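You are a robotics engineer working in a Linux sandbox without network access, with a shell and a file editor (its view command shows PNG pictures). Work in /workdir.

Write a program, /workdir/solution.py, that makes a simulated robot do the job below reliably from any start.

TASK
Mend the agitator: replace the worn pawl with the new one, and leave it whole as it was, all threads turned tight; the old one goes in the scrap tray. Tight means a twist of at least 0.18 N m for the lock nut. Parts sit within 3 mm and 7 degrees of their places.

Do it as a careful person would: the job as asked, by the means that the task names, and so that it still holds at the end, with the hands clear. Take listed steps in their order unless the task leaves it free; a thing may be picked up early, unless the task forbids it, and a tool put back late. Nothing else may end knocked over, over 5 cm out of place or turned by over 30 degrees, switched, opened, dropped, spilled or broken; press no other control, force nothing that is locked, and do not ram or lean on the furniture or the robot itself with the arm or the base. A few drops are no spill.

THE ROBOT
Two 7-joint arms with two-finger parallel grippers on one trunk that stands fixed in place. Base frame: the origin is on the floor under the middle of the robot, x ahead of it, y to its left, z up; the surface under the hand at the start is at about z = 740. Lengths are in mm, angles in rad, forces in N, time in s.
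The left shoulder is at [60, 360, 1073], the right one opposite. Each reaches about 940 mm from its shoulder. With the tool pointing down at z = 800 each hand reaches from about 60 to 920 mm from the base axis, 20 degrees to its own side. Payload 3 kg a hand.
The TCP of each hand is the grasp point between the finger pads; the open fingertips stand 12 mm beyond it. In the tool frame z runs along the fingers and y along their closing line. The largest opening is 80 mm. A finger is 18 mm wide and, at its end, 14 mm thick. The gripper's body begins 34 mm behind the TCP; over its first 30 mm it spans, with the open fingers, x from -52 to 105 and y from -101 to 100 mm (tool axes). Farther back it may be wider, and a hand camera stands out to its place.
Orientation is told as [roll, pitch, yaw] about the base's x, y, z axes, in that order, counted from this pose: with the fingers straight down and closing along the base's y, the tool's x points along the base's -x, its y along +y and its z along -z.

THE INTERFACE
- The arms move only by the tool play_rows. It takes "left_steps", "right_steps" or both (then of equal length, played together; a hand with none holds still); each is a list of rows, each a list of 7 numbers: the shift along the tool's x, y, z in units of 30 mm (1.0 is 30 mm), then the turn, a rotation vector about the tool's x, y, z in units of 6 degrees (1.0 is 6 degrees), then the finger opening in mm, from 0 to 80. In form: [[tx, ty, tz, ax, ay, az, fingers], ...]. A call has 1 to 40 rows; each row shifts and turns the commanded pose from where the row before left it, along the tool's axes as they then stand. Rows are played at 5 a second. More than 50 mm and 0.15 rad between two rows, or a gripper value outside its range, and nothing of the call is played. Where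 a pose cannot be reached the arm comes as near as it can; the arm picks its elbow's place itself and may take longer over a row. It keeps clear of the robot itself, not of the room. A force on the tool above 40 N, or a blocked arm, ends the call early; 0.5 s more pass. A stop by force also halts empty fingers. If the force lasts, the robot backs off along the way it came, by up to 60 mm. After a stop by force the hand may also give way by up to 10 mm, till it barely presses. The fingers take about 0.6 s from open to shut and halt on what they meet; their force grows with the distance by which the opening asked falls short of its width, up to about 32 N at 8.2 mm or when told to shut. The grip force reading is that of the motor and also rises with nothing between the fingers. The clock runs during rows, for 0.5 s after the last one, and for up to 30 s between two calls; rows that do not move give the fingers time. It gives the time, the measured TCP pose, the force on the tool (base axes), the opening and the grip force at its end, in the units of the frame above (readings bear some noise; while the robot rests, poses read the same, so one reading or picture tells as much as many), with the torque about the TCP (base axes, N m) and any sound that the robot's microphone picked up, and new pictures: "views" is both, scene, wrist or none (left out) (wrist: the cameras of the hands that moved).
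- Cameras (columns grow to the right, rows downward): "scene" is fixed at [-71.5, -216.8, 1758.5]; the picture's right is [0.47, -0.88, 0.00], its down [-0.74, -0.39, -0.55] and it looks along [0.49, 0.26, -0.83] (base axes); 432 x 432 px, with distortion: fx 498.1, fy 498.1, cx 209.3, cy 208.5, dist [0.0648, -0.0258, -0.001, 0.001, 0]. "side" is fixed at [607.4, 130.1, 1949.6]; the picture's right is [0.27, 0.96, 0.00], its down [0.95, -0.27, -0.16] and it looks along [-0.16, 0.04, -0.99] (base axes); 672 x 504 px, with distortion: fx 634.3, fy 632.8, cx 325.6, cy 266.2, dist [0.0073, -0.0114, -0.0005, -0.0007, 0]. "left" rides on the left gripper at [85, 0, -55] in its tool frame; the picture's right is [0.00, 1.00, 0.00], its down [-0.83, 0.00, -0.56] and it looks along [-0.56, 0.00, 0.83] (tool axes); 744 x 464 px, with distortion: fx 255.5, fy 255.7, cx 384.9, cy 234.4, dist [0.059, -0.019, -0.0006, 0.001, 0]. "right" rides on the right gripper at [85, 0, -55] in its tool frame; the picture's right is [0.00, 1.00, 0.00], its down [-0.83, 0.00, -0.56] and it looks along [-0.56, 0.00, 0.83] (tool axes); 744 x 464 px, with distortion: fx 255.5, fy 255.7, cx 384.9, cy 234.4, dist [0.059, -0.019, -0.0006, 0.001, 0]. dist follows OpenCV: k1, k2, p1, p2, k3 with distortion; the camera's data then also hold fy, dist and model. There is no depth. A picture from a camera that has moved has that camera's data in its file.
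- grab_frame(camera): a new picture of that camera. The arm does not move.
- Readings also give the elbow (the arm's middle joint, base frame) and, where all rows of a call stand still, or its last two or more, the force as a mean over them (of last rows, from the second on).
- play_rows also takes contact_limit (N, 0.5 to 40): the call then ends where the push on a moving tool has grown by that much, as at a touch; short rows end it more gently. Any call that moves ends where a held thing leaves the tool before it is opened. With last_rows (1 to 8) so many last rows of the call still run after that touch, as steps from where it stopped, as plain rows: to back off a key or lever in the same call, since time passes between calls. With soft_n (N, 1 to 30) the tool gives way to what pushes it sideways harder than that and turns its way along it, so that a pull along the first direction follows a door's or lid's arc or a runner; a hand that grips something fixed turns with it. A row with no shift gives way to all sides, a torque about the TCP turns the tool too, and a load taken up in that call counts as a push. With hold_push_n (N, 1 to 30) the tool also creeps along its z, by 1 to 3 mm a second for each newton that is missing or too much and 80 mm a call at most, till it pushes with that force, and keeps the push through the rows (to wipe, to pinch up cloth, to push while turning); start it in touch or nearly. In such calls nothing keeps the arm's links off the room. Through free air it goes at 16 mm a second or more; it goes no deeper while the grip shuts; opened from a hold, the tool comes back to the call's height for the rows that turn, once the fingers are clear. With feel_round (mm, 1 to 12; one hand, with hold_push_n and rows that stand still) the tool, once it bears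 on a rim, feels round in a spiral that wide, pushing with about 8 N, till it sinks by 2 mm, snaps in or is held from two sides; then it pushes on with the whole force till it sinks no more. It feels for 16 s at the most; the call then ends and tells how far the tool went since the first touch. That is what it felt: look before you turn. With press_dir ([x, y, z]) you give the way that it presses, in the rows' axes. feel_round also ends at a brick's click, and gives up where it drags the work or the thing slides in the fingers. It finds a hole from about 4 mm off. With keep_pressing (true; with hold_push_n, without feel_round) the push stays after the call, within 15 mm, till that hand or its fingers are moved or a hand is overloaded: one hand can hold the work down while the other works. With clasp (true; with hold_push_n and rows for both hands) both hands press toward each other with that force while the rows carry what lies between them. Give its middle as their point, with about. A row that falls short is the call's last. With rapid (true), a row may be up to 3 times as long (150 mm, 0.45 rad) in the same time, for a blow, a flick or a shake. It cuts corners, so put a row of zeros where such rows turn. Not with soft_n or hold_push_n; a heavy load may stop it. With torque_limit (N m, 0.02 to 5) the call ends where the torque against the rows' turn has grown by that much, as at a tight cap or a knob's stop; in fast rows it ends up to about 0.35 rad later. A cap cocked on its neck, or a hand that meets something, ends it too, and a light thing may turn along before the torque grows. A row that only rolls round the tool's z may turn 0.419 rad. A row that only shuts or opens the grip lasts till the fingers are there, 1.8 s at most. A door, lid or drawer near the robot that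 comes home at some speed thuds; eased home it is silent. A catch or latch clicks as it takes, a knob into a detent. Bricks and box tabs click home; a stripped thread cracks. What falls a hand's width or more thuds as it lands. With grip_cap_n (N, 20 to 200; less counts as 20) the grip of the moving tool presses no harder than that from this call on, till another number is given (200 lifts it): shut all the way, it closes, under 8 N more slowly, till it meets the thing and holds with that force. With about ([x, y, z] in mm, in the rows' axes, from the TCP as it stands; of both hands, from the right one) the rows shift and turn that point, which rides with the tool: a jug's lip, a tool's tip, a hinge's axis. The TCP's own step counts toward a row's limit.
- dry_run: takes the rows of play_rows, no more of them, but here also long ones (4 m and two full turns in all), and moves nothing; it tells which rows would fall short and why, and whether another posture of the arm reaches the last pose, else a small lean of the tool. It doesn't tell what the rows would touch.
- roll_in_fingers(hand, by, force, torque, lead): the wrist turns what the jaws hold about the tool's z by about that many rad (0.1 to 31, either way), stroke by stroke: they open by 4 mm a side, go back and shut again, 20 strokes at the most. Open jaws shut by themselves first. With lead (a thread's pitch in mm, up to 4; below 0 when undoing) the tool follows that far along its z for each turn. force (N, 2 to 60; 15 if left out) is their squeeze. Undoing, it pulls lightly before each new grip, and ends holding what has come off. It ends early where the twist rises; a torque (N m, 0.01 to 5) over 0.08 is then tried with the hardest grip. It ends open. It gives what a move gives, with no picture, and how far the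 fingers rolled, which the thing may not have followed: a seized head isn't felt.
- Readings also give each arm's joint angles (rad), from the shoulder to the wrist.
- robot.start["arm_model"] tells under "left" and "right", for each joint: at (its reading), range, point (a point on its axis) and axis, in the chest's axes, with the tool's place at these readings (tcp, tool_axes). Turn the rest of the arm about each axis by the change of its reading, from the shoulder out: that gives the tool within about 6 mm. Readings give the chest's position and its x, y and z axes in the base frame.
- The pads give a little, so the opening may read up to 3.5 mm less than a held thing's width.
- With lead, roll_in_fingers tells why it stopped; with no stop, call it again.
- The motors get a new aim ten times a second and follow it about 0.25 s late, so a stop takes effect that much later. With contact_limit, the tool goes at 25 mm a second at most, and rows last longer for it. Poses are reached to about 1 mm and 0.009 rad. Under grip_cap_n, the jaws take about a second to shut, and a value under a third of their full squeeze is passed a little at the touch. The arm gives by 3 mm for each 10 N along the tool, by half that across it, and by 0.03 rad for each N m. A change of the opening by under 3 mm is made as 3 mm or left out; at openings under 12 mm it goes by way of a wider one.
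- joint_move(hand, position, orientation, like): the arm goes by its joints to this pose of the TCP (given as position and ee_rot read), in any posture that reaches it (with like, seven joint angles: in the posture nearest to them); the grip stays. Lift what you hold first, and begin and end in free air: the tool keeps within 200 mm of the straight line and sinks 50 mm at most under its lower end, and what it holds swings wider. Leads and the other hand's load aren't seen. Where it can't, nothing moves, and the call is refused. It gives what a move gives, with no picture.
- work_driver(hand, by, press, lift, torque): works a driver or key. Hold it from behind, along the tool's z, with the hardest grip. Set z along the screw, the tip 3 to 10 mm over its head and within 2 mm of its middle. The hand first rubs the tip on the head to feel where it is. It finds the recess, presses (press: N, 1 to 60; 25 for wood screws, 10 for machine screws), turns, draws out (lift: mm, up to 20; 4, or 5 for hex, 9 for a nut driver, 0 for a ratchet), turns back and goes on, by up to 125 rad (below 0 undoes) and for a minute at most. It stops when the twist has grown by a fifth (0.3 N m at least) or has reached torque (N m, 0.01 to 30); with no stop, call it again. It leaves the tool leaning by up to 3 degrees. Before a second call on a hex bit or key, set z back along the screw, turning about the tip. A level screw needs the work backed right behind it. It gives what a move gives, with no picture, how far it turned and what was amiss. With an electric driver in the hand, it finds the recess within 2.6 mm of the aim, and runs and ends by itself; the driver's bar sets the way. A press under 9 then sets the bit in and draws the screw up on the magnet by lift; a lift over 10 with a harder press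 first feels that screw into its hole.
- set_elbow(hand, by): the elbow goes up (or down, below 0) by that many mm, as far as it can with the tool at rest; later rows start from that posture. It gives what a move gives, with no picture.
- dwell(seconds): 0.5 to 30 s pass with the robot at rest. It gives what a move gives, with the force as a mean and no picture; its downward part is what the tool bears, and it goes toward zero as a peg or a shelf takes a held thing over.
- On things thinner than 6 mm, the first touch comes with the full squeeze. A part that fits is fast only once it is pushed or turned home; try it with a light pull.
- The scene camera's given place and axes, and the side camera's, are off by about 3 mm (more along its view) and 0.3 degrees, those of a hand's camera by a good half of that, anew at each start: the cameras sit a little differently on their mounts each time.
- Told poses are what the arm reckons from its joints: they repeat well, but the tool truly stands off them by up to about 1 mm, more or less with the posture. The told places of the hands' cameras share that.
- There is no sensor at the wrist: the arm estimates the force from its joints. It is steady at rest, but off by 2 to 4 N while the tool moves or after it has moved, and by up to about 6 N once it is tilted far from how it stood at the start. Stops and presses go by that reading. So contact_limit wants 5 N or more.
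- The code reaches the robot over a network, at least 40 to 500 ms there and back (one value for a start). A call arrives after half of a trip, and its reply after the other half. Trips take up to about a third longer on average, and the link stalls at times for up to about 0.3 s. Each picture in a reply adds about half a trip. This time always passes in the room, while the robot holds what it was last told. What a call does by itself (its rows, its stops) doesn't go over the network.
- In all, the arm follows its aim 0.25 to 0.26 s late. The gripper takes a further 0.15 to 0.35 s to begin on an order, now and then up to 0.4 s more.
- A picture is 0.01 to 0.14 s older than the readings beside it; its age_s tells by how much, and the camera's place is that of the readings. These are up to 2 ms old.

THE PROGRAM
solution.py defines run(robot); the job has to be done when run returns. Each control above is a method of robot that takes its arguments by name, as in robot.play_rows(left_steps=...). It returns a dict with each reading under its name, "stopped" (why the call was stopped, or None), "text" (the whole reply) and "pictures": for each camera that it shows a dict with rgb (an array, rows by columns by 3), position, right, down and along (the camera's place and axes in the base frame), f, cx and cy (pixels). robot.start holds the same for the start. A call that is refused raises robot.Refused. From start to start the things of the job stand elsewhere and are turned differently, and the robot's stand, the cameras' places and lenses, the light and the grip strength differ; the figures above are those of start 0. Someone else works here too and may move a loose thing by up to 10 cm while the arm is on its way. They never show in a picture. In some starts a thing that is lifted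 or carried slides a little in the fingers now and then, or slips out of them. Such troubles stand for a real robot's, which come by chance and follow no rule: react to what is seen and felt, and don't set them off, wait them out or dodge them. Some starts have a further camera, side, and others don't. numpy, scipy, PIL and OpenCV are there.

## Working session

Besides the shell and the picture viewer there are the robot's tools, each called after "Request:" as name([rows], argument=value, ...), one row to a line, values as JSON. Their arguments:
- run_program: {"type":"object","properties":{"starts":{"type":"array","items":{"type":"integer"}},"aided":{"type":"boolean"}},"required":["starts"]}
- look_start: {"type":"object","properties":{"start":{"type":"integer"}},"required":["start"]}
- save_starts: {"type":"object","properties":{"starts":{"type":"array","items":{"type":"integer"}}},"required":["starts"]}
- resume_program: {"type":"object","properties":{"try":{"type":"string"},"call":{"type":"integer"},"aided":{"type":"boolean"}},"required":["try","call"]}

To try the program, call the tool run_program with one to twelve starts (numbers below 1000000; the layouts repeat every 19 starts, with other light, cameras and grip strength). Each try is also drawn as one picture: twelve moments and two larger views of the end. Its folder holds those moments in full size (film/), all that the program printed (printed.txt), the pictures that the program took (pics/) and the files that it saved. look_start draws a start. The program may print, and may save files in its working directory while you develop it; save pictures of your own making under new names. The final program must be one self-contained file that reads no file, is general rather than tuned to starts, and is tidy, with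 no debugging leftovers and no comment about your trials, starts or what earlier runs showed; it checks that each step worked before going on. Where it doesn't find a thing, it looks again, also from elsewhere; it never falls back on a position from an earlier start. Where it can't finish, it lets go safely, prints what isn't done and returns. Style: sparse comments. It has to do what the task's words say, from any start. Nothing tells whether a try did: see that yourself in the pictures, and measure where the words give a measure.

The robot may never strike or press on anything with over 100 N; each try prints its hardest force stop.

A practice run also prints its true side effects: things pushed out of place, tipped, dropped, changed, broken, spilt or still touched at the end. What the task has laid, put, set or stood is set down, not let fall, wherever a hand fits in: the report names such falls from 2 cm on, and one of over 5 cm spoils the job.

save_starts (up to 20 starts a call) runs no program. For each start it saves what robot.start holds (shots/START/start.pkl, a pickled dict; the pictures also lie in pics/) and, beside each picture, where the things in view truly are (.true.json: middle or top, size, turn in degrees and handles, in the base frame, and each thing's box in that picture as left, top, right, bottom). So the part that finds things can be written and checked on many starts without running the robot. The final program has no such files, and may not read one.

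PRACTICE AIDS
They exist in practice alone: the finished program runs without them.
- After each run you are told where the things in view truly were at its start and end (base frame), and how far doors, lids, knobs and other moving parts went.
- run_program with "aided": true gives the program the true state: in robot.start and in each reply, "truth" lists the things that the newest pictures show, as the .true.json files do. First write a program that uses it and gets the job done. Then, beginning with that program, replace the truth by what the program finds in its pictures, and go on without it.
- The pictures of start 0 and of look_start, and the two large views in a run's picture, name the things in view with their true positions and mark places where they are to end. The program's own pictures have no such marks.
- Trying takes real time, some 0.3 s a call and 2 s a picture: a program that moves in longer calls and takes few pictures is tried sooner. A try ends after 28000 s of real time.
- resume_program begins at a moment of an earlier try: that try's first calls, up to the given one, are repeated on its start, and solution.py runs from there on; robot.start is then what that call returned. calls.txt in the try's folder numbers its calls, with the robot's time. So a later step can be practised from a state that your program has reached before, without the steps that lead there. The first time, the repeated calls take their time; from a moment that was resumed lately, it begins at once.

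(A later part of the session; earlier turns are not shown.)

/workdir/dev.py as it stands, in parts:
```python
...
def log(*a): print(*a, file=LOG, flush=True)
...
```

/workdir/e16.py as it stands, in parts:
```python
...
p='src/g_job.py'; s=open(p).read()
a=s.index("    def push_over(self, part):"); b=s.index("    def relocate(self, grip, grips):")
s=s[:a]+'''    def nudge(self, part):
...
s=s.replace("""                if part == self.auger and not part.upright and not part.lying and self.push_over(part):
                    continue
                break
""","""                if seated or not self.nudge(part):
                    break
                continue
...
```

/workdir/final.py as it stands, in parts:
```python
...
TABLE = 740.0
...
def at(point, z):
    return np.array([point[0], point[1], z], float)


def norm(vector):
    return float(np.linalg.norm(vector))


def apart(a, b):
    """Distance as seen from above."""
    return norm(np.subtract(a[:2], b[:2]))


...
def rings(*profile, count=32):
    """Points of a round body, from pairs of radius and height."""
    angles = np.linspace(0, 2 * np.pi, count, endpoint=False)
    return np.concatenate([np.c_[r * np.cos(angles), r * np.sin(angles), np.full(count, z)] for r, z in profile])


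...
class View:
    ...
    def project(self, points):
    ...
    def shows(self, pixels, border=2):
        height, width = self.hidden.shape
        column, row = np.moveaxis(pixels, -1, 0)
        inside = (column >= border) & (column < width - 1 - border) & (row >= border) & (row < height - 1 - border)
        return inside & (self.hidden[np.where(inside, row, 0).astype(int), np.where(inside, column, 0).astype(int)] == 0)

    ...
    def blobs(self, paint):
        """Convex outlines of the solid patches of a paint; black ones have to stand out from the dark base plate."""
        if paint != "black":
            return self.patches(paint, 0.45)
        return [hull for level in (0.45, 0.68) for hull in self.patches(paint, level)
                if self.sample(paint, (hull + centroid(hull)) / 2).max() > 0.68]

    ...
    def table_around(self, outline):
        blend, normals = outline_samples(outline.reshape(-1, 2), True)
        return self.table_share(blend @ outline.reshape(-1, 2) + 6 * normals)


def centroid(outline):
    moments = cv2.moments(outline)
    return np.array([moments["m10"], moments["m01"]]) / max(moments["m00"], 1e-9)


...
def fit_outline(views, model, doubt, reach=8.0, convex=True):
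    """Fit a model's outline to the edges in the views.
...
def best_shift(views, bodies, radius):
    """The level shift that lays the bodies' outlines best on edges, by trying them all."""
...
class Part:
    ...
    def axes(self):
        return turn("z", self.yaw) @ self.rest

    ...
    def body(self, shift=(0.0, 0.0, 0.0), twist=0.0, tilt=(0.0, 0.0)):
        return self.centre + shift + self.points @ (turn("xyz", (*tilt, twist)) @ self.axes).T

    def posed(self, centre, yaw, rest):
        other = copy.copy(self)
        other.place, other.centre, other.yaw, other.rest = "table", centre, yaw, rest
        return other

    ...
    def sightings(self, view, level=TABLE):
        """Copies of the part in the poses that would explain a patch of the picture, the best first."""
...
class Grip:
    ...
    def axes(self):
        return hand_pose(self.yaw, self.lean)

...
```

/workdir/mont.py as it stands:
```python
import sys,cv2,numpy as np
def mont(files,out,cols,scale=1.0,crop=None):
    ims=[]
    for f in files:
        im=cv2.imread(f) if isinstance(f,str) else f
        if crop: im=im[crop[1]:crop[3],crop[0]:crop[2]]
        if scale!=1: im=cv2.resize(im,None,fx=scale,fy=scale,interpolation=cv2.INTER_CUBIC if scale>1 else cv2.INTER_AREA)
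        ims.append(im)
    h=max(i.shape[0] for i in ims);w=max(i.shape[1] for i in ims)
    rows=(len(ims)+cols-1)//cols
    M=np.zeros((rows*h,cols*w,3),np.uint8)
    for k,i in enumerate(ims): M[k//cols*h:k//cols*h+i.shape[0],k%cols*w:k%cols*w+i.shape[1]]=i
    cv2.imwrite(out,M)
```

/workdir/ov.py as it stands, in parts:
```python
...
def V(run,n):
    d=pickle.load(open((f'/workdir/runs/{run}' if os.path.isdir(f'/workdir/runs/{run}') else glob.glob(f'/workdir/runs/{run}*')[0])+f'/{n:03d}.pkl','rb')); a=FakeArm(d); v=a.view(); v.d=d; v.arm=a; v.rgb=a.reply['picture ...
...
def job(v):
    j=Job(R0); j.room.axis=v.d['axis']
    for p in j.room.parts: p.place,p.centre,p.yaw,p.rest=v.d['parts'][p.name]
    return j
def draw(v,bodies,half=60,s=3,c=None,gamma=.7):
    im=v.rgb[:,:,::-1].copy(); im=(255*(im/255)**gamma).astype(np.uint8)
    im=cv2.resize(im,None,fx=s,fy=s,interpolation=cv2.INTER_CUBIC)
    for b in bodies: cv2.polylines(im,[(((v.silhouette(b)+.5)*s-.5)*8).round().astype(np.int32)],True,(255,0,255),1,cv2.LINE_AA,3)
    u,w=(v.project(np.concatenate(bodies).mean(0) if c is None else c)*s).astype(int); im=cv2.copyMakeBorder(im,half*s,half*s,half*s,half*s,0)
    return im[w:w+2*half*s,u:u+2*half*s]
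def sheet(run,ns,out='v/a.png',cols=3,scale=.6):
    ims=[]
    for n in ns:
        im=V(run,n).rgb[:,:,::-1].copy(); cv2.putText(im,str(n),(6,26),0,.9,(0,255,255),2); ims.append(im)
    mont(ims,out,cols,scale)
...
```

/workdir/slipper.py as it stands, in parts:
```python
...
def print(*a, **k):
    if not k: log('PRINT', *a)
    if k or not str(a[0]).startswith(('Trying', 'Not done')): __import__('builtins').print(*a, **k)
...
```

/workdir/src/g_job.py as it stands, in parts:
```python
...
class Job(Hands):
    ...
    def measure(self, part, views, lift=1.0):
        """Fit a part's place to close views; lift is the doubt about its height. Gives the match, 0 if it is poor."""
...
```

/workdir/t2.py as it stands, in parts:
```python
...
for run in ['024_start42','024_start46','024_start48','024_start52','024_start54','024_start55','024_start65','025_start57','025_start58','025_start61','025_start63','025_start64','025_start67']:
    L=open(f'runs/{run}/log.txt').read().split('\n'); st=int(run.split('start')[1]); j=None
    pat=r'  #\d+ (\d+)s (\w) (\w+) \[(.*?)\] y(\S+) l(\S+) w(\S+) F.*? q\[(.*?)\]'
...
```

```bash
cd /workdir && ls runs | sed 's/_.*//' | uniq -c; cat slips.py; python slips.py 029 030 031 032 033 034 035 036 037 2>&1 | cut -c1-200 | tail -50
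```

```text
      8 029
      6 030
      6 031
      3 032
     12 033
     12 034
     12 035
     12 036
     12 037
import glob,re,sys,numpy as np
for f in sorted(sum([glob.glob(f'runs/{r}*/log.txt') for r in sys.argv[1:]],[])):
    L=open(f).read().split('\n'); A=None; tg=0; pg=None
    for i,l in enumerate(L):
        m=re.search(r'truth agitator base \[(.*?)\]',l)
        if m and A is None: A=np.array(eval(m[1]))*[1,1,0]+[0,0,740]
        m=re.match(r'  #\d+ (\d+)s \w \w+ \[(.*?)\]',l)
        if m: t=int(m[1]); p=np.array(m[2].split(),float)
        if l.startswith('* close_on True'): tg=t; pg=p
        if l.startswith('  #') and 'left the tool' in l:
            nm=next((re.search(r'Dropped the (.*) slipped',x)[1] for x in L[i:i+6] if 'Dropped the' in x),'?')
            key={'cap':'softener cap','auger':'agitator auger','retainer':'pawl retainer'}.get(nm,nm)
            ts=[re.search(r'\[(.*?)\] \S+ (\d+)',x) for x in L[i:i+70] if x.startswith('      truth '+key)]
            land=f'{(np.array(eval(ts[0][1]))-A).round().astype(int)} t{ts[0][2]}' if ts else ''
            print(f[5:-8],nm,'at',(p-A).round().astype(int),f'{t-tg}s after, from',(pg-A).round().astype(int) if pg is not None else '','->',land)
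029_start8 auger at [-71 359 118] 3s after, from [-71 359  86] -> [-82 367  46] t0
030_start3 auger at [-76 461  94] 3s after, from [-83 439  34] -> [  4 437  42] t117
030_start3 ? at [-204  349   32] 52s after, from [-90 264  86] -> 
030_start9 auger at [  0   0 244] 5s after, from [  1   1 183] -> 
030_start9 auger at [-70 381 118] 3s after, from [-70 381  86] -> [-96 402  46] t0
030_start9 auger at [-158  435   71] 3s after, from [-159  435   36] -> [-126  504   43] t118
030_start9 auger at [-139  465   66] 3s after, from [-139  465   32] -> [-122  506   42] t118
030_start9 auger at [-60 362 143] 11s after, from [-59 330  34] -> [-75 306  46] t0
031_start12 auger at [-127  262  120] 4s after, from [-138  197   32] -> [-136  295   46] t0
031_start16 auger at [ 224 -142  200] 2s after, from [ 224 -141   86] -> [ 237 -156   46] t0
031_start16 ? at [-104  388   80] 15s after, from [ 237 -154   86] -> 
031_start8 auger at [-10 360 106] 7s after, from [-39 413  87] -> [ -8 370  46] t0
031_start9 auger at [-72 411 115] 5s after, from [-58 426  33] -> [-32 431  43] t119
031_start9 auger at [ 15 514 142] 3s after, from [ 14 514  85] -> [ -3 488  46] t0
031_start9 auger at [-117  330  119] 4s after, from [-169  285   32] -> [-125  415   42] t117
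031_start9 auger at [-70 380 126] 4s after, from [-41 409  86] -> [-115  362   46] t0
032_start0 auger at [ -2 440  68] 1s after, from [ -1 439  34] -> [ 57 459  43] t118
032_start19 auger at [-75 338  67] 4s after, from [-75 338  34] -> [-45 273  43] t120
033_start79 auger at [  0   0 237] 4s after, from [  0   0 183] -> 
033_start79 auger at [  0   0 259] 5s after, from [  0   0 184] -> [  0   0 143] t0
033_start79 auger at [-49 500 107] 13s after, from [  0   0 183] -> [-72 518  46] t0
034_start80 cap at [-14  80 263] 3s after, from [-40 210  43] -> [-11 256  30] t180
034_start80 cap at [-12 264  82] 5s after, from [-11 263  40] -> [ -8 274  72] t97
034_start82 cap at [  0   1 278] 4s after, from [  0   0 224] -> [  0   0 213] t0
035_start91 lock nut at [-108  188  119] 198s after, from [ -1   0 202] -> 
035_start92 retainer at [-94 228  98] 2s after, from [-120  290   23] -> [-108  264   10] t0
035_start96 lock nut at [-114  190   81] 197s after, from [  0   1 202] -> [-71 209   8] t180
035_start96 auger at [ -1   1 246] 4s after, from [  0   0 183] -> [ -1   1 143] t0
036_start13 auger at [ 44 296  71] 2s after, from [ 44 296  35] -> [ 46 346  44] t121
036_start5 lock nut at [-100  300   61] 195s after, from [  0   0 202] -> [-115  266    8] t180
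036_start8 cap at [-39 211 140] 2s after, from [-39 210  44] -> [-38 211  30] t0
037_start102 lock nut at [-52  86 208] 5s after, from [-120  201   15] -> 
```

```bash
cd /workdir && sed -n '476,560p' runs/037_start102/log.txt | sed 's/ q\[.*\] / /' | cut -c1-190
```

```text
    pic 55 
  #322 786s l play [540.3 509.9 787.8] y-116 l0 w53.5 F[-1.   1.1  0.3]  
  #323 787s l play [540.2 510.  788. ] y-116 l0 w53.5 F[-0.9  1.6  0.3] {'views': 'wrist'} 
    pic 56 
* measure pics [55, 56] match 0.94 lock nut table [539.4 510.5 747.3] yaw -131 tilt 0 ERR [-0.6  0.5 -0.7] -9 ttilt 0 (0.0cpu)
* inspect True left yaw -116 lean 0 lock nut table [539.4 510.5 747.3] yaw -131 tilt 0 ERR [-0.6  0.5 -0.7] -9 ttilt 0 (0.3cpu)
  #324 789s l play [539.4 510.4 762.9] y-116 l0 w53.5 F[1.3 2.5 1.4]  
  #325 790s l play [539.9 511.1 755. ] y-116 l-0 w53.5 F[0.9 1.9 2.4] {'contact_limit': 6} 
  #326 792s l play [539.9 511.  755. ] y-116 l-0 w28.3 F[1.  1.9 2.4]  
* close_on True [-0.6 -0.   7.7] (0.0cpu)
  #328 794s l play [539.4 510.4 784.7] y-116 l-0 w28.3 F[1.3 1.2 0.3]  
  #329 797s l play [607.9 395.8 947.6] y-49 l0 w0.0 F[0.1 1.4 1.3]  heard: thud | stopped in row 9 (left hand): the held thing left the tool; the commanded pose is now the measured one
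!! travel Dropped the lock nut slipped out of the fingers
!! insert Dropped the lock nut slipped out of the fingers
!! put_back Dropped the lock nut slipped out of the fingers
PRINT Trying again: the lock nut slipped out of the fingers.
  #330 799s l play [607.9 395.7 947.5] y-49 l-0 w38.1 F[0.1 1.6 1.1]  
  #331 801s l play [607.6 395.7 987.9] y-49 l-0 w38.1 F[-0.1  1.2  0.4]  
  #333 804s l play [ 608.6  395.4 1009.7] y-0 l-0 w80.1 F[-1.9  3.4  0.3]  
  #334 805s l play [ 608.6  395.6 1009.5] y-0 l-0 w80.1 F[-2.   3.4  0.4] {'views': 'wrist'} 
    pic 57 
  #336 809s l play [ 608.3  395.5 1010.1] y-90 l0 w80.1 F[-1.   0.6  1.7]  
  #337 810s l play [ 608.3  395.5 1010. ] y-90 l0 w80.1 F[-1.   0.7  1.5] {'views': 'wrist'} 
    pic 58 
* track lock nut table [558.2 375.2 748. ] yaw -131 tilt 0 ERR [  18.2 -134.8    0. ] -9 ttilt 0
* search DONE True ['lock nut'] t=810.4 (0.2cpu)
  #338 812s l play [ 608.2  395.4 1077.8] y-90 l0 w80.1 F[0.5 0.5 1.4]  
  #339 814s l play [ 608.2  395.2 1100.6] y-90 l0 w80.1 F[1.1 1.6 1.2]  
  #340 816s l join [ 533.2  396.2 1099.9] y-40 l-33 w80.1 F[0.8 2.3 0. ]  
  #342 817s l play [ 533.1  395.5 1077.9] y-40 l-33 w80.1 F[-1.4  0.3  0.2]  
  #343 819s l play [532.7 396.  905.3] y-40 l-33 w80.1 F[-2.5  1.2  1.5]  
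  #344 820s l play [532.7 396.1 905.2] y-40 l-33 w80.1 F[-1.8  1.8  1.9] {'views': 'wrist'} 
    pic 59 
  #345 822s l play [581.7 356.  834.3] y-40 l-33 w80.1 F[-1.1 -0.3 -0.4]  
  #346 824s l play [581.5 356.1 834.3] y-40 l-33 w80.1 F[-1.3  0.  -0.5] {'views': 'wrist'} 
    pic 60 
  #347 825s l play [546.9 384.4 798.4] y-40 l-33 w80.1 F[0.8 0.5 0.6]  
  #348 826s l play [547.  384.4 798.4] y-40 l-33 w80.1 F[-1.3  0.4  0.4] {'views': 'wrist'} 
    pic 61 
* miss DONE  ['lock nut'] t=826.5 (0.0cpu)
* examine False tumbled True pic 61 lock nut lost [558.2 375.2 748. ] yaw -131 tilt 0 ERR [  18.2 -134.8    0. ] -9 ttilt 0 (0.4cpu)
  #349 829s l play [ 547.1  383.9 1077.8] y-40 l-33 w80.1 F[-1.3 -0.1  0.7]  
  #350 830s l play [ 547.9  383.6 1099.5] y-40 l-33 w80.1 F[ 0.5  2.1 -0.9]  
  #351 834s l join [ 558.1  375.2 1099.8] y0 l0 w80.1 F[-0.3  2.2  1.5]  
  #353 835s l play [ 557.6  374.9 1078.7] y-0 l0 w80.1 F[-0.5  1.7 -0.6]  
  #354 837s l play [ 559.   375.2 1009.5] y-0 l0 w80.1 F[-1.4  2.5  2.3]  
  #355 838s l play [ 558.8  375.2 1009.8] y-0 l0 w80.1 F[-1.9  2.5  3.2] {'views': 'wrist'} 
    pic 62 
  #357 842s l play [ 558.8  374.8 1009.7] y-90 l0 w80.1 F[-1.3  4.2 -0.4]  
  #358 843s l play [ 558.9  375.1 1009.9] y-90 l0 w80.1 F[ 0.1  2.7 -0.2] {'views': 'wrist'} 
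    pic 63 
  #360 850s l play [ 558.5  376.  1009.8] y90 l-0 w80.1 F[0.6 2.3 2. ]  
  #361 851s l play [ 558.6  376.  1009.8] y90 l-0 w80.1 F[0.5 2.2 2. ] {'views': 'wrist'} 
    pic 64 
  #363 855s l play [ 500.   310.8 1010. ] y-0 l0 w80.1 F[-0.3  2.4  0. ]  
  #364 856s l play [ 500.1  310.8 1009.9] y0 l0 w80.1 F[0.4 3.1 0.4] {'views': 'wrist'} 
    pic 65 
  #366 860s l play [ 719.5  480.4 1010.1] y-40 l0 w80.1 F[-0.6  2.2  0.7]  
  #367 861s l play [ 719.4  480.1 1009.7] y-40 l0 w80.1 F[ 0.1  2.8 -0.2] {'views': 'wrist'} 
    pic 66 
* search DONE True ['lock nut'] t=861.3 (0.7cpu)
  #368 863s l play [ 720.   480.  1077.4] y-40 l0 w80.1 F[1.1 1.4 0.9]  
  #369 864s l play [ 719.9  480.6 1099.5] y-40 l0 w80.1 F[-1.8  3.3  1.9]  
  #370 867s l join [ 529.1  390.5 1099.9] y-30 l-33 w80.1 F[-0.4 -0.7  2.4]  
  #372 869s l play [ 529.2  389.9 1078.1] y-30 l-33 w80.1 F[ 0.9  1.4 -0.4]  
  #373 871s l play [529.1 390.  905. ] y-30 l-33 w80.1 F[-1.1  0.5  1.4]  
  #374 872s l play [529.4 390.5 904.8] y-30 l-33 w80.1 F[-1.2  0.1  1.2] {'views': 'wrist'} 
    pic 67 
  #375 874s l play [583.2 359.2 834.7] y-30 l-33 w80.1 F[-1.4  0.2  0.8]  
  #376 875s l play [582.8 359.5 834.7] y-30 l-33 w80.1 F[-1.   0.8  1. ] {'views': 'wrist'} 
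    pic 68 
  #377 877s l play [544.5 381.  798.3] y-30 l-33 w80.1 F[ 0.3 -0.3  2.6]  
  #378 878s l play [544.5 381.4 798.1] y-30 l-33 w80.1 F[0.3 0.4 2.6] {'views': 'wrist'} 
    pic 69 
* miss DONE  ['lock nut'] t=877.8 (0.0cpu)
* examine False tumbled True pic 69 lock nut lost [557.3 374.4 748. ] yaw -131 tilt 0 ERR [  17.3 -135.6    0. ] -9 ttilt 0 (0.5cpu)
  #379 881s l play [ 544.7  382.7 1077.7] y-30 l-33 w80.1 F[-0.9  0.8  0.7]  
  #380 882s l play [ 545.3  381.5 1100.2] y-30 l-33 w80.1 F[1.4 1.5 0.3]  
  #381 885s l join [ 557.7  374.3 1099.7] y-0 l-0 w80.1 F[0.  1.1 0.6]  
  #383 886s l play [ 557.2  374.4 1078.6] y-0 l-0 w80.1 F[-0.1  2.   1.6]  
  #384 888s l play [ 556.8  374.6 1009.8] y-0 l-0 w80.1 F[-0.6  0.8  1.2]  
  #385 889s l play [ 556.7  374.6 1010. ] y-0 l-0 w80.1 F[-0.8  1.7  0.9] {'views': 'wrist'} 
    pic 70 
  #387 893s l play [ 556.8  374.9 1009.6] y-90 l-0 w80.1 F[-0.7  1.6  2.5]  
  #388 894s l play [ 556.8  374.8 1009.7] y-90 l-0 w80.1 F[-0.6  1.5  2.3] {'views': 'wrist'} 
```

```bash
cd /workdir && cat > t.py <<'EOF'
from ov import *
sheet('037_start102',[57,58,60,61,63,66],cols=2,scale=.9)
EOF
python t.py; grep -n 'truth lock' runs/037_start102/log.txt | tail -3; ls runs/037_start102 | grep -v pkl
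```

```text
57:      truth lock nut [660.0, 310.0, 937.0] -90.0 0
78:      truth lock nut [540.0, 509.0, 788.0] -121.0 1
91:      truth lock nut [540.0, 510.0, 748.0] -122.0 0
calls.txt
film
film.png
log.txt
pics
printed.txt
solution.py
```

View /workdir/v/a.png

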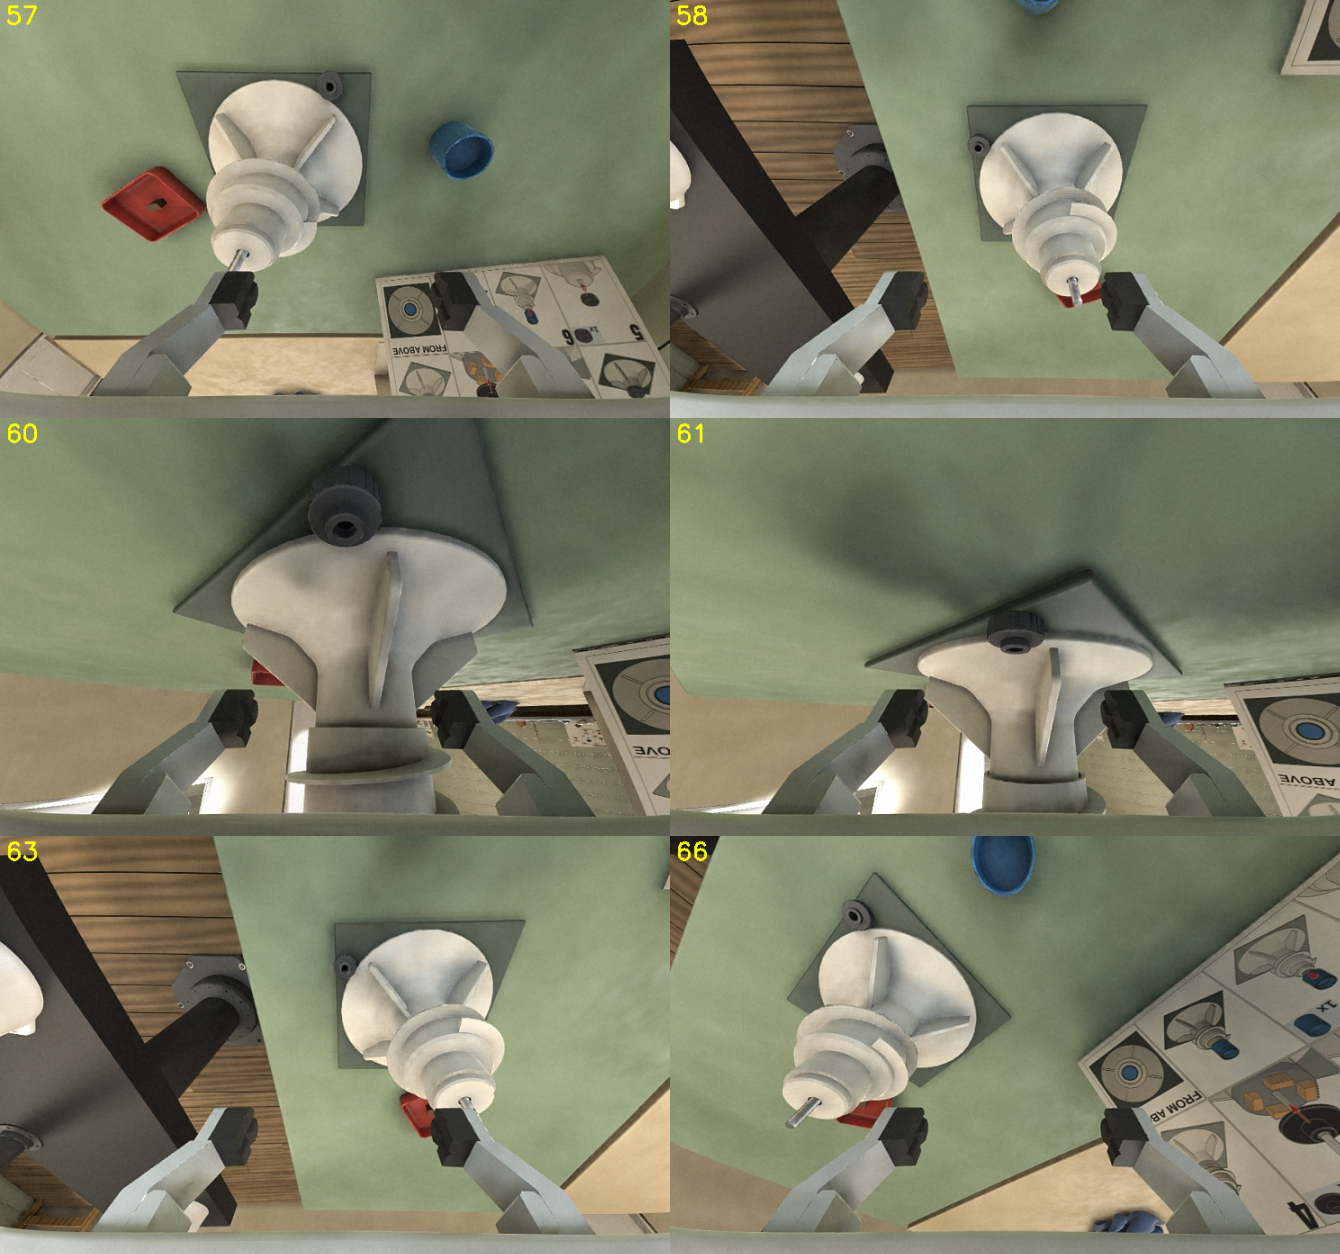

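```bash
cd /workdir && cat exam.py; cat > t.py <<'EOF'
from ov import *
run='037_start102'
vs=[V(run,60),V(run,61)]; j=job(vs[1]); p=j.nut; p.tumbled=True; p.place='table'
print(p.centre-j.room.axis)
for v in vs: print([(s.tilt,(s.centre-j.room.axis).round()) for s in p.sightings(v)], [ (centroid(b).round(), round(v.table_around(b),2)) for b in v.blobs('black')])
ims=[]
for rest in p.rests:
    t=p.posed(at(p.centre,0),0,rest); t.centre[2]=TABLE+t.half_height+4
    m=j.measure(t,vs,4); print(t.tilt,m,(t.centre-j.room.axis).round(1))
    ims+=[draw(v,[t.body()]) for v in vs]
for v in vs:
    u,w=v.project(p.centre).astype(int); ims.append(cv2.resize(cv2.cvtColor((v.paints['black'][w-60:w+60,u-60:u+60]*255).astype(np.uint8),cv2.COLOR_GRAY2BGR),(360,360)))
mont(ims,'v/a.png',4,.9)
EOF
python t.py
```

```text
from ov import *
ims=[]
for a in sys.argv[1:]:
    run,n,name=a.split(':'); n=int(n); run=run.replace('_','_start'); vs=[V(run,k) for k in (n-2,n-1,n)]; j=job(vs[2]); p=getattr(j,name); p.tumbled=True; p.place='table'
    if name!='auger': vs=vs[1:]
    t=vs[-1].d['truth'][{'auger':'agitator auger','retainer':'pawl retainer','nut':'lock nut','cap':'softener cap','new':'new pawl','worn':'worn pawl'}[name]]
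    out=[]
    for s in p.sightings(vs[0]):
        if apart(s.centre,t[0])<40: m=j.measure(s,vs,4); out.append((round(m,2),round(s.tilt),(s.centre-t[0]).round().tolist(),s))
    out.sort(key=lambda x:-x[0]); print(a,'t',t[2],[o[:3] for o in out])
    for v in vs[-2:]: ims.append(draw(v,[o[3].body() for o in out[:1]],half=125,s=1,c=np.array(t[0],float)) if out else draw(v,[np.array(t[0])+rings((3,0))],half=125,s=1))
mont(ims,'v/a.png',6,1)
[-101.62   64.78    8.  ]
[] [(array([ 15., 452.]), np.float64(0.24)), (array([482., 433.]), np.float64(0.36)), (array([737., 411.]), np.float64(0.0)), (array([734., 368.]), np.float64(0.0)), (array([721., 369.]), np.float64(0.0)), (array([713., 369.]), np.float64(0.0)), (array([618., 341.]), np.float64(0.0)), (array([596., 333.]), np.float64(0.0)), (array([714., 306.]), np.float64(0.08)), (array([642., 258.]), np.float64(0.5)), (array([669., 254.]), np.float64(0.45)), (array([702., 249.]), np.float64(0.46)), (array([728., 244.]), np.float64(0.41)), (array([486., 274.]), np.float64(0.01)), (array([417., 323.]), np.float64(0.02)), (array([ 21., 453.]), np.float64(0.3)), (array([736., 410.]), np.float64(0.0)), (array([415., 416.]), np.float64(0.18)), (array([350., 375.]), np.float64(0.08)), (array([690., 389.]), np.float64(0.0)), (array([721., 369.]), np.float64(0.0)), (array([713., 369.]), np.float64(0.0)), (array([407., 358.]), np.float64(0.17)), (array([738., 345.]), np.float64(0.0)), (array([649., 334.]), np.float64(0.0)), (array([725., 306.]), np.float64(0.0)), (array([716., 304.]), np.float64(0.24)), (array([552., 222.]), np.float64(0.0)), (array([562., 219.]), np.float64(0.0)), (array([425., 188.]), np.float64(0.0)), (array([384., 112.]), np.float64(0.0))]
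[] [(array([415., 428.]), np.float64(0.49)), (array([736., 405.]), np.float64(0.0)), (array([724., 404.]), np.float64(0.0)), (array([685., 400.]), np.float64(0.0)), (array([721., 384.]), np.float64(0.05)), (array([670., 378.]), np.float64(0.25)), (array([691., 377.]), np.float64(0.25)), (array([741., 361.]), np.float64(0.0)), (array([618., 338.]), np.float64(0.0)), (array([606., 339.]), np.float64(0.0)), (array([595., 338.]), np.float64(0.0)), (array([696., 331.]), np.float64(0.06)), (array([461., 335.]), np.float64(0.0)), (array([624., 296.]), np.float64(0.41)), (array([652., 294.]), np.float64(0.49)), (array([679., 291.]), np.float64(0.48)), (array([710., 289.]), np.float64(0.51)), (array([427., 271.]), np.float64(0.0)), (array([410., 428.]), np.float64(0.0)), (array([724., 404.]), np.float64(0.0)), (array([438., 402.]), np.float64(0.08)), (array([450., 399.]), np.float64(0.0)), (array([422., 399.]), np.float64(0.12)), (array([403., 355.]), np.float64(0.0)), (array([673., 329.]), np.float64(0.0)), (array([737., 325.]), np.float64(0.08)), (array([326., 301.]), np.float64(0.0)), (array([680., 292.]), np.float64(0.46)), (array([716., 288.]), np.float64(0.46)), (array([427., 270.]), np.float64(0.0)), (array([479., 244.]), np.float64(0.0))]
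0.0 0.45081967213114754 [-102.1   66.2   10.2]
89.99999999999999 0.0 [-101.6   64.8   19.2]
180.0 0.575 [-101.6   65.7   15.1]
```

View /workdir/v/a.png

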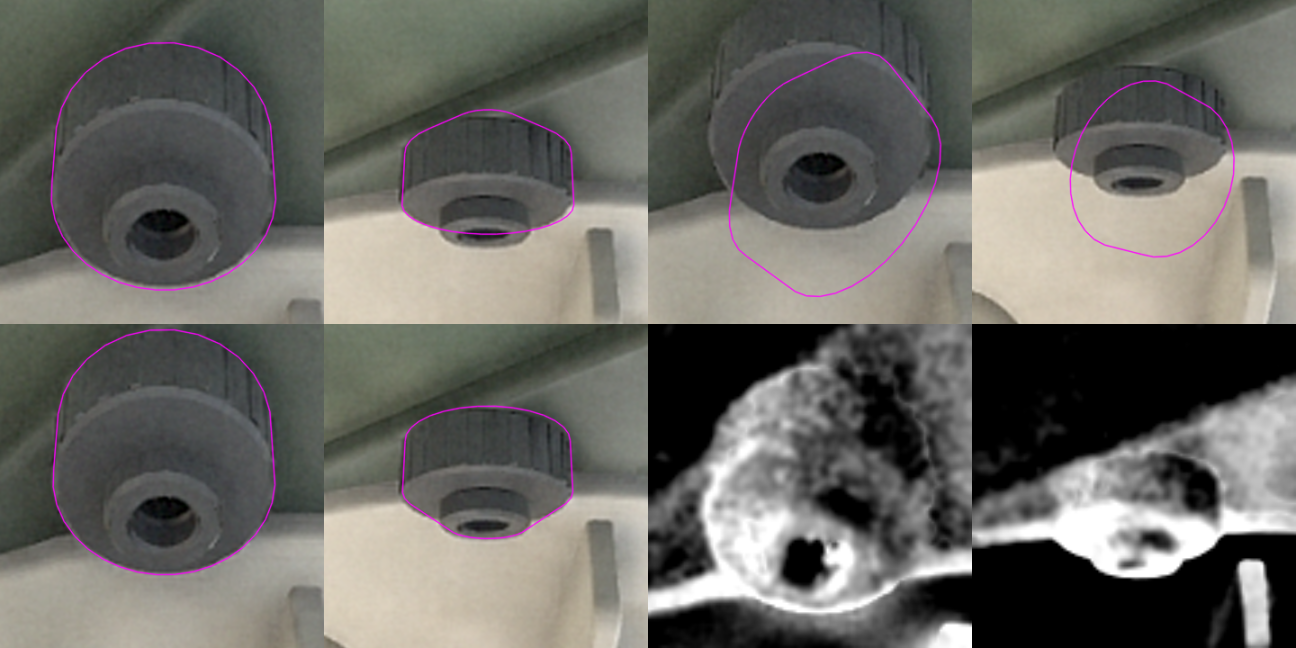

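```bash
cd /workdir && sed -n '387,520p' runs/037_start105/log.txt | grep -v '^  #' | grep -v '^    pic' | cut -c1-170 | head -14; echo; sed -n '171,520p' runs/037_start104/log.txt | grep -v '^  #' | grep -v '^    pic' | cut -c1-170 | head -24;  echo; sed -n '338,700p' runs/037_start1/log.txt | grep -v '^  #' | grep -v '^    pic' | cut -c1-170 | head -24
```

```text
TOSS cap h=[  1.   0. 262.] t=752
!! insert Dropped the cap slipped out of the fingers
!! put_back Dropped the cap slipped out of the fingers
PRINT Trying again: the cap slipped out of the fingers.
      truth softener cap [775.0, 116.0, 955.0] -88.0 20
* track cap table [833.9 294.1 768.6] yaw 140 tilt 90 ERR [  58.9  178.1 -186.4] -132 ttilt 20
* search DONE True ['cap'] t=809.9 (1.2cpu)
* miss DONE  ['cap'] t=821.0 (0.0cpu)
* examine False tumbled True pic 60 cap lost [833.9 294.1 768.6] yaw 140 tilt 90 ERR [  58.9  178.1 -186.4] -132 ttilt 20 (0.9cpu)
* search DONE True ['cap'] t=872.8 (1.0cpu)
* miss DONE  ['cap'] t=883.4 (0.0cpu)
* examine False tumbled True pic 72 cap lost [833.9 294.  768.6] yaw 140 tilt 90 ERR [  58.9  178.  -186.4] -132 ttilt 20 (0.5cpu)

TOSS auger h=[-20. 219. 165.] t=367
!! travel Dropped the auger slipped out of the fingers
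!! put_on_table Dropped the auger slipped out of the fingers
!! take_off Dropped the auger slipped out of the fingers
PRINT Trying again: the auger slipped out of the fingers.
      truth pawl retainer [610.0, 160.0, 877.0] -90.0 0
      truth agitator auger [676.0, 287.0, 789.0] -180.0 114
      truth softener cap [559.0, 444.0, 770.0] -61.0 0
      truth worn pawl [584.0, 160.0, 858.0] 180.0 0
* track cap table [559.6 444.9 770.3] yaw 0 tilt 0 ERR [0.6 0.9 0.3] 61 ttilt 0
* search DONE False ['auger'] t=446.6 (1.9cpu)
* recover DONE  [] t=476.4 (2.5cpu)
* measure pics [42, 43] match 0.84 auger seat [611.5 160.5 881.6] yaw 0 tilt 0 ERR [ -64.5 -126.5   92.6] -180 ttilt 114 (0.0cpu)
* inspect True left yaw 0 lean 0 auger seat [611.  160.7 883. ] yaw 0 tilt 0 ERR [ -65.  -126.3   94. ] -180 ttilt 114 (0.2cpu)
* close_on False [-0.  -0.  40.2] (0.0cpu)
* miss DONE  ['auger'] t=493.3 (0.0cpu)
      truth agitator auger [678.0, 287.0, 789.0] 180.0 114
* measure pics [44, 45] match 0.84 auger seat [611.6 160.4 881.6] yaw 0 tilt 0 ERR [ -66.4 -126.6   92.6] -180 ttilt 114 (0.0cpu)
* inspect True left yaw 0 lean 0 auger seat [611.  160.7 883. ] yaw 0 tilt 0 ERR [ -67.  -126.3   94. ] -180 ttilt 114 (0.2cpu)
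* close_on False [-0.  -0.  40.2] (0.0cpu)
* miss DONE  ['auger'] t=506.2 (0.0cpu)
* track auger table [679.2 284.3 784.7] yaw 270 tilt 120 ERR [ 1.2 -2.7 -4.3] 90 ttilt 114
* search DONE True ['auger'] t=585.7 (1.5cpu)
* miss DONE  ['auger'] t=594.5 (0.0cpu)

TOSS worn pawl h=[-60.   2. 219.] t=612
!! travel Dropped the worn pawl slipped out of the fingers
!! lay_in_tray Dropped the worn pawl slipped out of the fingers
!! scrap_worn Dropped the worn pawl slipped out of the fingers
PRINT Trying again: the worn pawl slipped out of the fingers.
      truth worn pawl [427.0, 276.0, 746.0] 39.0 90
* search DONE False ['worn pawl'] t=728.9 (1.8cpu)
* in_tray False pic 60 (0.0cpu)
* recover DONE  [] t=728.9 (1.9cpu)
* measure pics [61, 62] match 0.79 worn pawl seat [633.2 161.1 860. ] yaw 179 tilt 0 ERR [ 206.2 -114.9  114. ] 140 ttilt 90 (0.0cpu)
* inspect True right yaw -1 lean -35 worn pawl seat [633.2 161.1 860. ] yaw 179 tilt 0 ERR [ 206.2 -114.9  114. ] 140 ttilt 90 (0.3cpu)
* close_on False [ 5.6  0.  12.5] (0.0cpu)
* miss DONE  ['worn pawl'] t=747.2 (0.0cpu)
* measure pics [63, 64] match 0.80 worn pawl seat [633.5 160.9 859.6] yaw 180 tilt 0 ERR [ 206.5 -115.1  113.6] 141 ttilt 90 (0.0cpu)
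* inspect True right yaw -0 lean -35 worn pawl seat [633.5 160.9 859.6] yaw 180 tilt 0 ERR [ 206.5 -115.1  113.6] 141 ttilt 90 (0.3cpu)
* close_on False [ 5.6  0.  12.5] (0.0cpu)
* miss DONE  ['worn pawl'] t=761.4 (0.0cpu)
* search DONE False ['worn pawl'] t=875.0 (1.8cpu)
* in_tray False pic 75 (0.0cpu)
* search DONE False ['worn pawl'] t=981.1 (1.9cpu)
* in_tray False pic 86 (0.0cpu)
* measure pics [87, 88] match 0.78 worn pawl seat [633.  160.9 860.1] yaw 180 tilt 0 ERR [ 206.  -115.1  114.1] 141 ttilt 90 (0.0cpu)
* inspect True right yaw -0 lean -35 worn pawl seat [633.  160.9 860.1] yaw 180 tilt 0 ERR [ 206.  -115.1  114.1] 141 ttilt 90 (0.3cpu)
* close_on False [ 5.6  0.  12.5] (0.0cpu)
```

```bash
cd /workdir && cat > t.py <<'EOF'
from ov import *
ims=[]
def show(run,name,key,ns):
    for n in ns:
        v=V(run,n); t=v.d['truth'][key]; j=job(v); p=getattr(j,name); p.tumbled=True
        u=v.project(np.array(t[0],float))
        if v.shows(u,20) and (np.array(t[0])-v.origin)@v.axes[2]>0:
            near=[b for b in v.blobs(p.paint) if norm(centroid(b)-u)<25]
            s=[x for x in p.sightings(v) if apart(x.centre,t[0])<30]
            print(run,n,u.round(),'d',round(norm(v.origin-t[0])),[(round(cv2.contourArea(b)),round(v.table_around(b),2)) for b in near],[round(x.tilt) for x in s])
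            im=draw(v,[np.array(t[0])+rings((1,0))],half=80 if name!='worn' else 40,s=2 if name!='worn' else 4); cv2.putText(im,str(n),(4,22),0,.7,(0,255,255),2); ims.append(im)
show('037_start1','worn','worn pawl',range(49,61))
show('037_start104','auger','agitator auger',range(26,38))
mont(ims[:18],'v/a.png',6,.7)
EOF
python t.py
```

```text
037_start1 49 [389. 234.] d 112 [(2235, np.float64(0.0))] []
037_start1 52 [507. 223.] d 418 [] []
037_start1 53 [498.  65.] d 342 [] []
037_start1 56 [245.  71.] d 352 [] []
037_start104 26 [386. 227.] d 156 [] []
037_start104 27 [312. 223.] d 336 [] []
037_start104 28 [453. 230.] d 338 [(24, np.float64(0.0)), (24, np.float64(0.0))] []
037_start104 29 [287.  42.] d 287 [(18690, np.float64(0.58))] []
037_start104 30 [359. 184.] d 300 [] []
037_start104 31 [300. 299.] d 434 [] []
037_start104 32 [463. 297.] d 434 [(2936, np.float64(0.61))] []
037_start104 33 [140. 301.] d 558 [] []
037_start104 34 [535. 283.] d 452 [(4374, np.float64(0.41))] [41, 120, 180]
037_start104 35 [642. 303.] d 567 [] []
```

View /workdir/v/a.png

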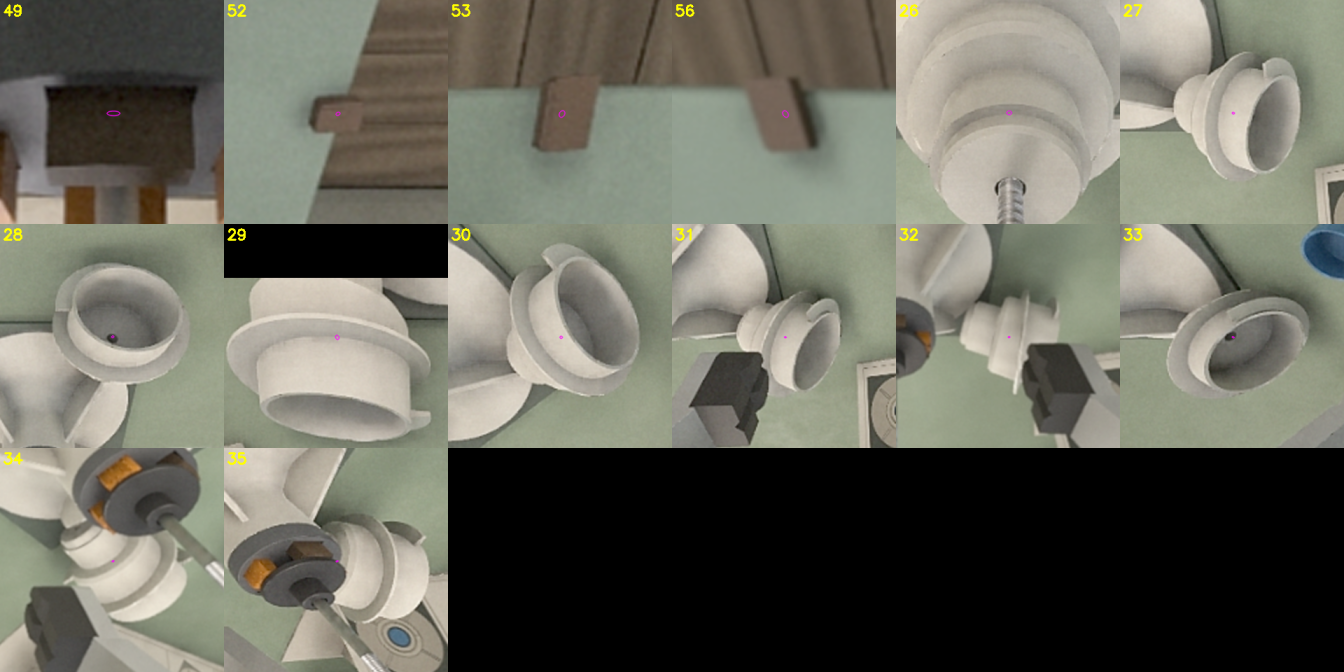

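```bash
cd /workdir && grep -n 'measure\|miss' runs/037_start105/log.txt | tail -12 | cut -c1-150; cat > t.py <<'EOF'
from ov import *
run='037_start105'
L=[l for l in open(f'runs/{run}/log.txt') if l.startswith('* measure') and 'cap seat' in l][-4:]
ims=[]
for l in L[:2]:
    ns=eval(l[l.index('['):l.index(']')+1]); vs=[V(run,n) for n in ns]; j=job(vs[-1]); p=j.cap
    print(ns,p.place,p.centre-j.room.axis, np.array(vs[-1].d['truth']['softener cap'][0])-j.room.axis)
    for r,t in ((12,.01),(24,8),(24,15)):
        shift=best_shift(vs[:1],[('blue',p.body())],r)
        c,m=fit_outline(vs,lambda c:[('blue',p.body(shift+c[:3],0,c[3:]))],(3,3,3,t,t))
        print(r,t,shift,c,m)
    ims+=[draw(v,[p.body(shift+c[:3],0,c[3:])],half=150,s=1) for v in vs]
mont(ims,'v/a.png',4,1)
EOF
python t.py
```

```text
445:* miss DONE  ['cap'] t=821.0 (0.0cpu)
490:* miss DONE  ['cap'] t=883.4 (0.0cpu)
533:* measure pics [82, 83] match 0.09 cap seat [759.5 109.8 952.5] yaw 0 tilt 0 ERR [-15.5  -6.2  -2.5] 88 ttilt 20 (0.0cpu)
534:* miss DONE  ['cap'] t=944.4 (0.0cpu)
542:* measure pics [84, 85] match 0.07 cap seat [759.5 109.8 952.5] yaw 0 tilt 0 ERR [-15.5  -6.2  -2.5] 88 ttilt 20 (0.0cpu)
543:* miss DONE  ['cap'] t=948.8 (0.0cpu)
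635:* miss DONE  ['cap'] t=1076.2 (0.0cpu)
680:* miss DONE  ['cap'] t=1140.8 (0.0cpu)
722:* measure pics [128, 129] match 0.39 cap seat [759.5 109.8 952.5] yaw 0 tilt 0 ERR [-15.5  -6.2  -2.5] 88 ttilt 20 (0.0cpu)
723:* miss DONE  ['cap'] t=1204.4 (0.0cpu)
731:* measure pics [130, 131] match 0.37 cap seat [759.5 109.8 952.5] yaw 0 tilt 0 ERR [-15.5  -6.2  -2.5] 88 ttilt 20 (0.0cpu)
732:* miss DONE  ['cap'] t=1209.1 (0.0cpu)
[82, 83] seat [  0.06   0.29 212.46] [ 15.58   6.48 215.  ]
12 0.01 [12.  8.  0.] [-0.38 -3.32 -1.64  0.    0.  ] 0.0875
24 8 [18.67  8.    0.  ] [-4.56 -2.3   1.15 -7.51 19.32] 0.95625
24 15 [18.67  8.    0.  ] [-4.53 -2.29  1.14 -7.55 19.42] 0.9625
[84, 85] seat [  0.06   0.29 212.46] [ 15.58   6.48 215.  ]
12 0.01 [12.  8.  0.] [ 0.13 -3.31 -1.93 -0.    0.  ] 0.06875
24 8 [18.67  8.    0.  ] [-4.57 -2.35  1.12 -7.59 19.48] 0.96875
24 15 [18.67  8.    0.  ] [-4.55 -2.34  1.11 -7.63 19.61] 0.9625
```

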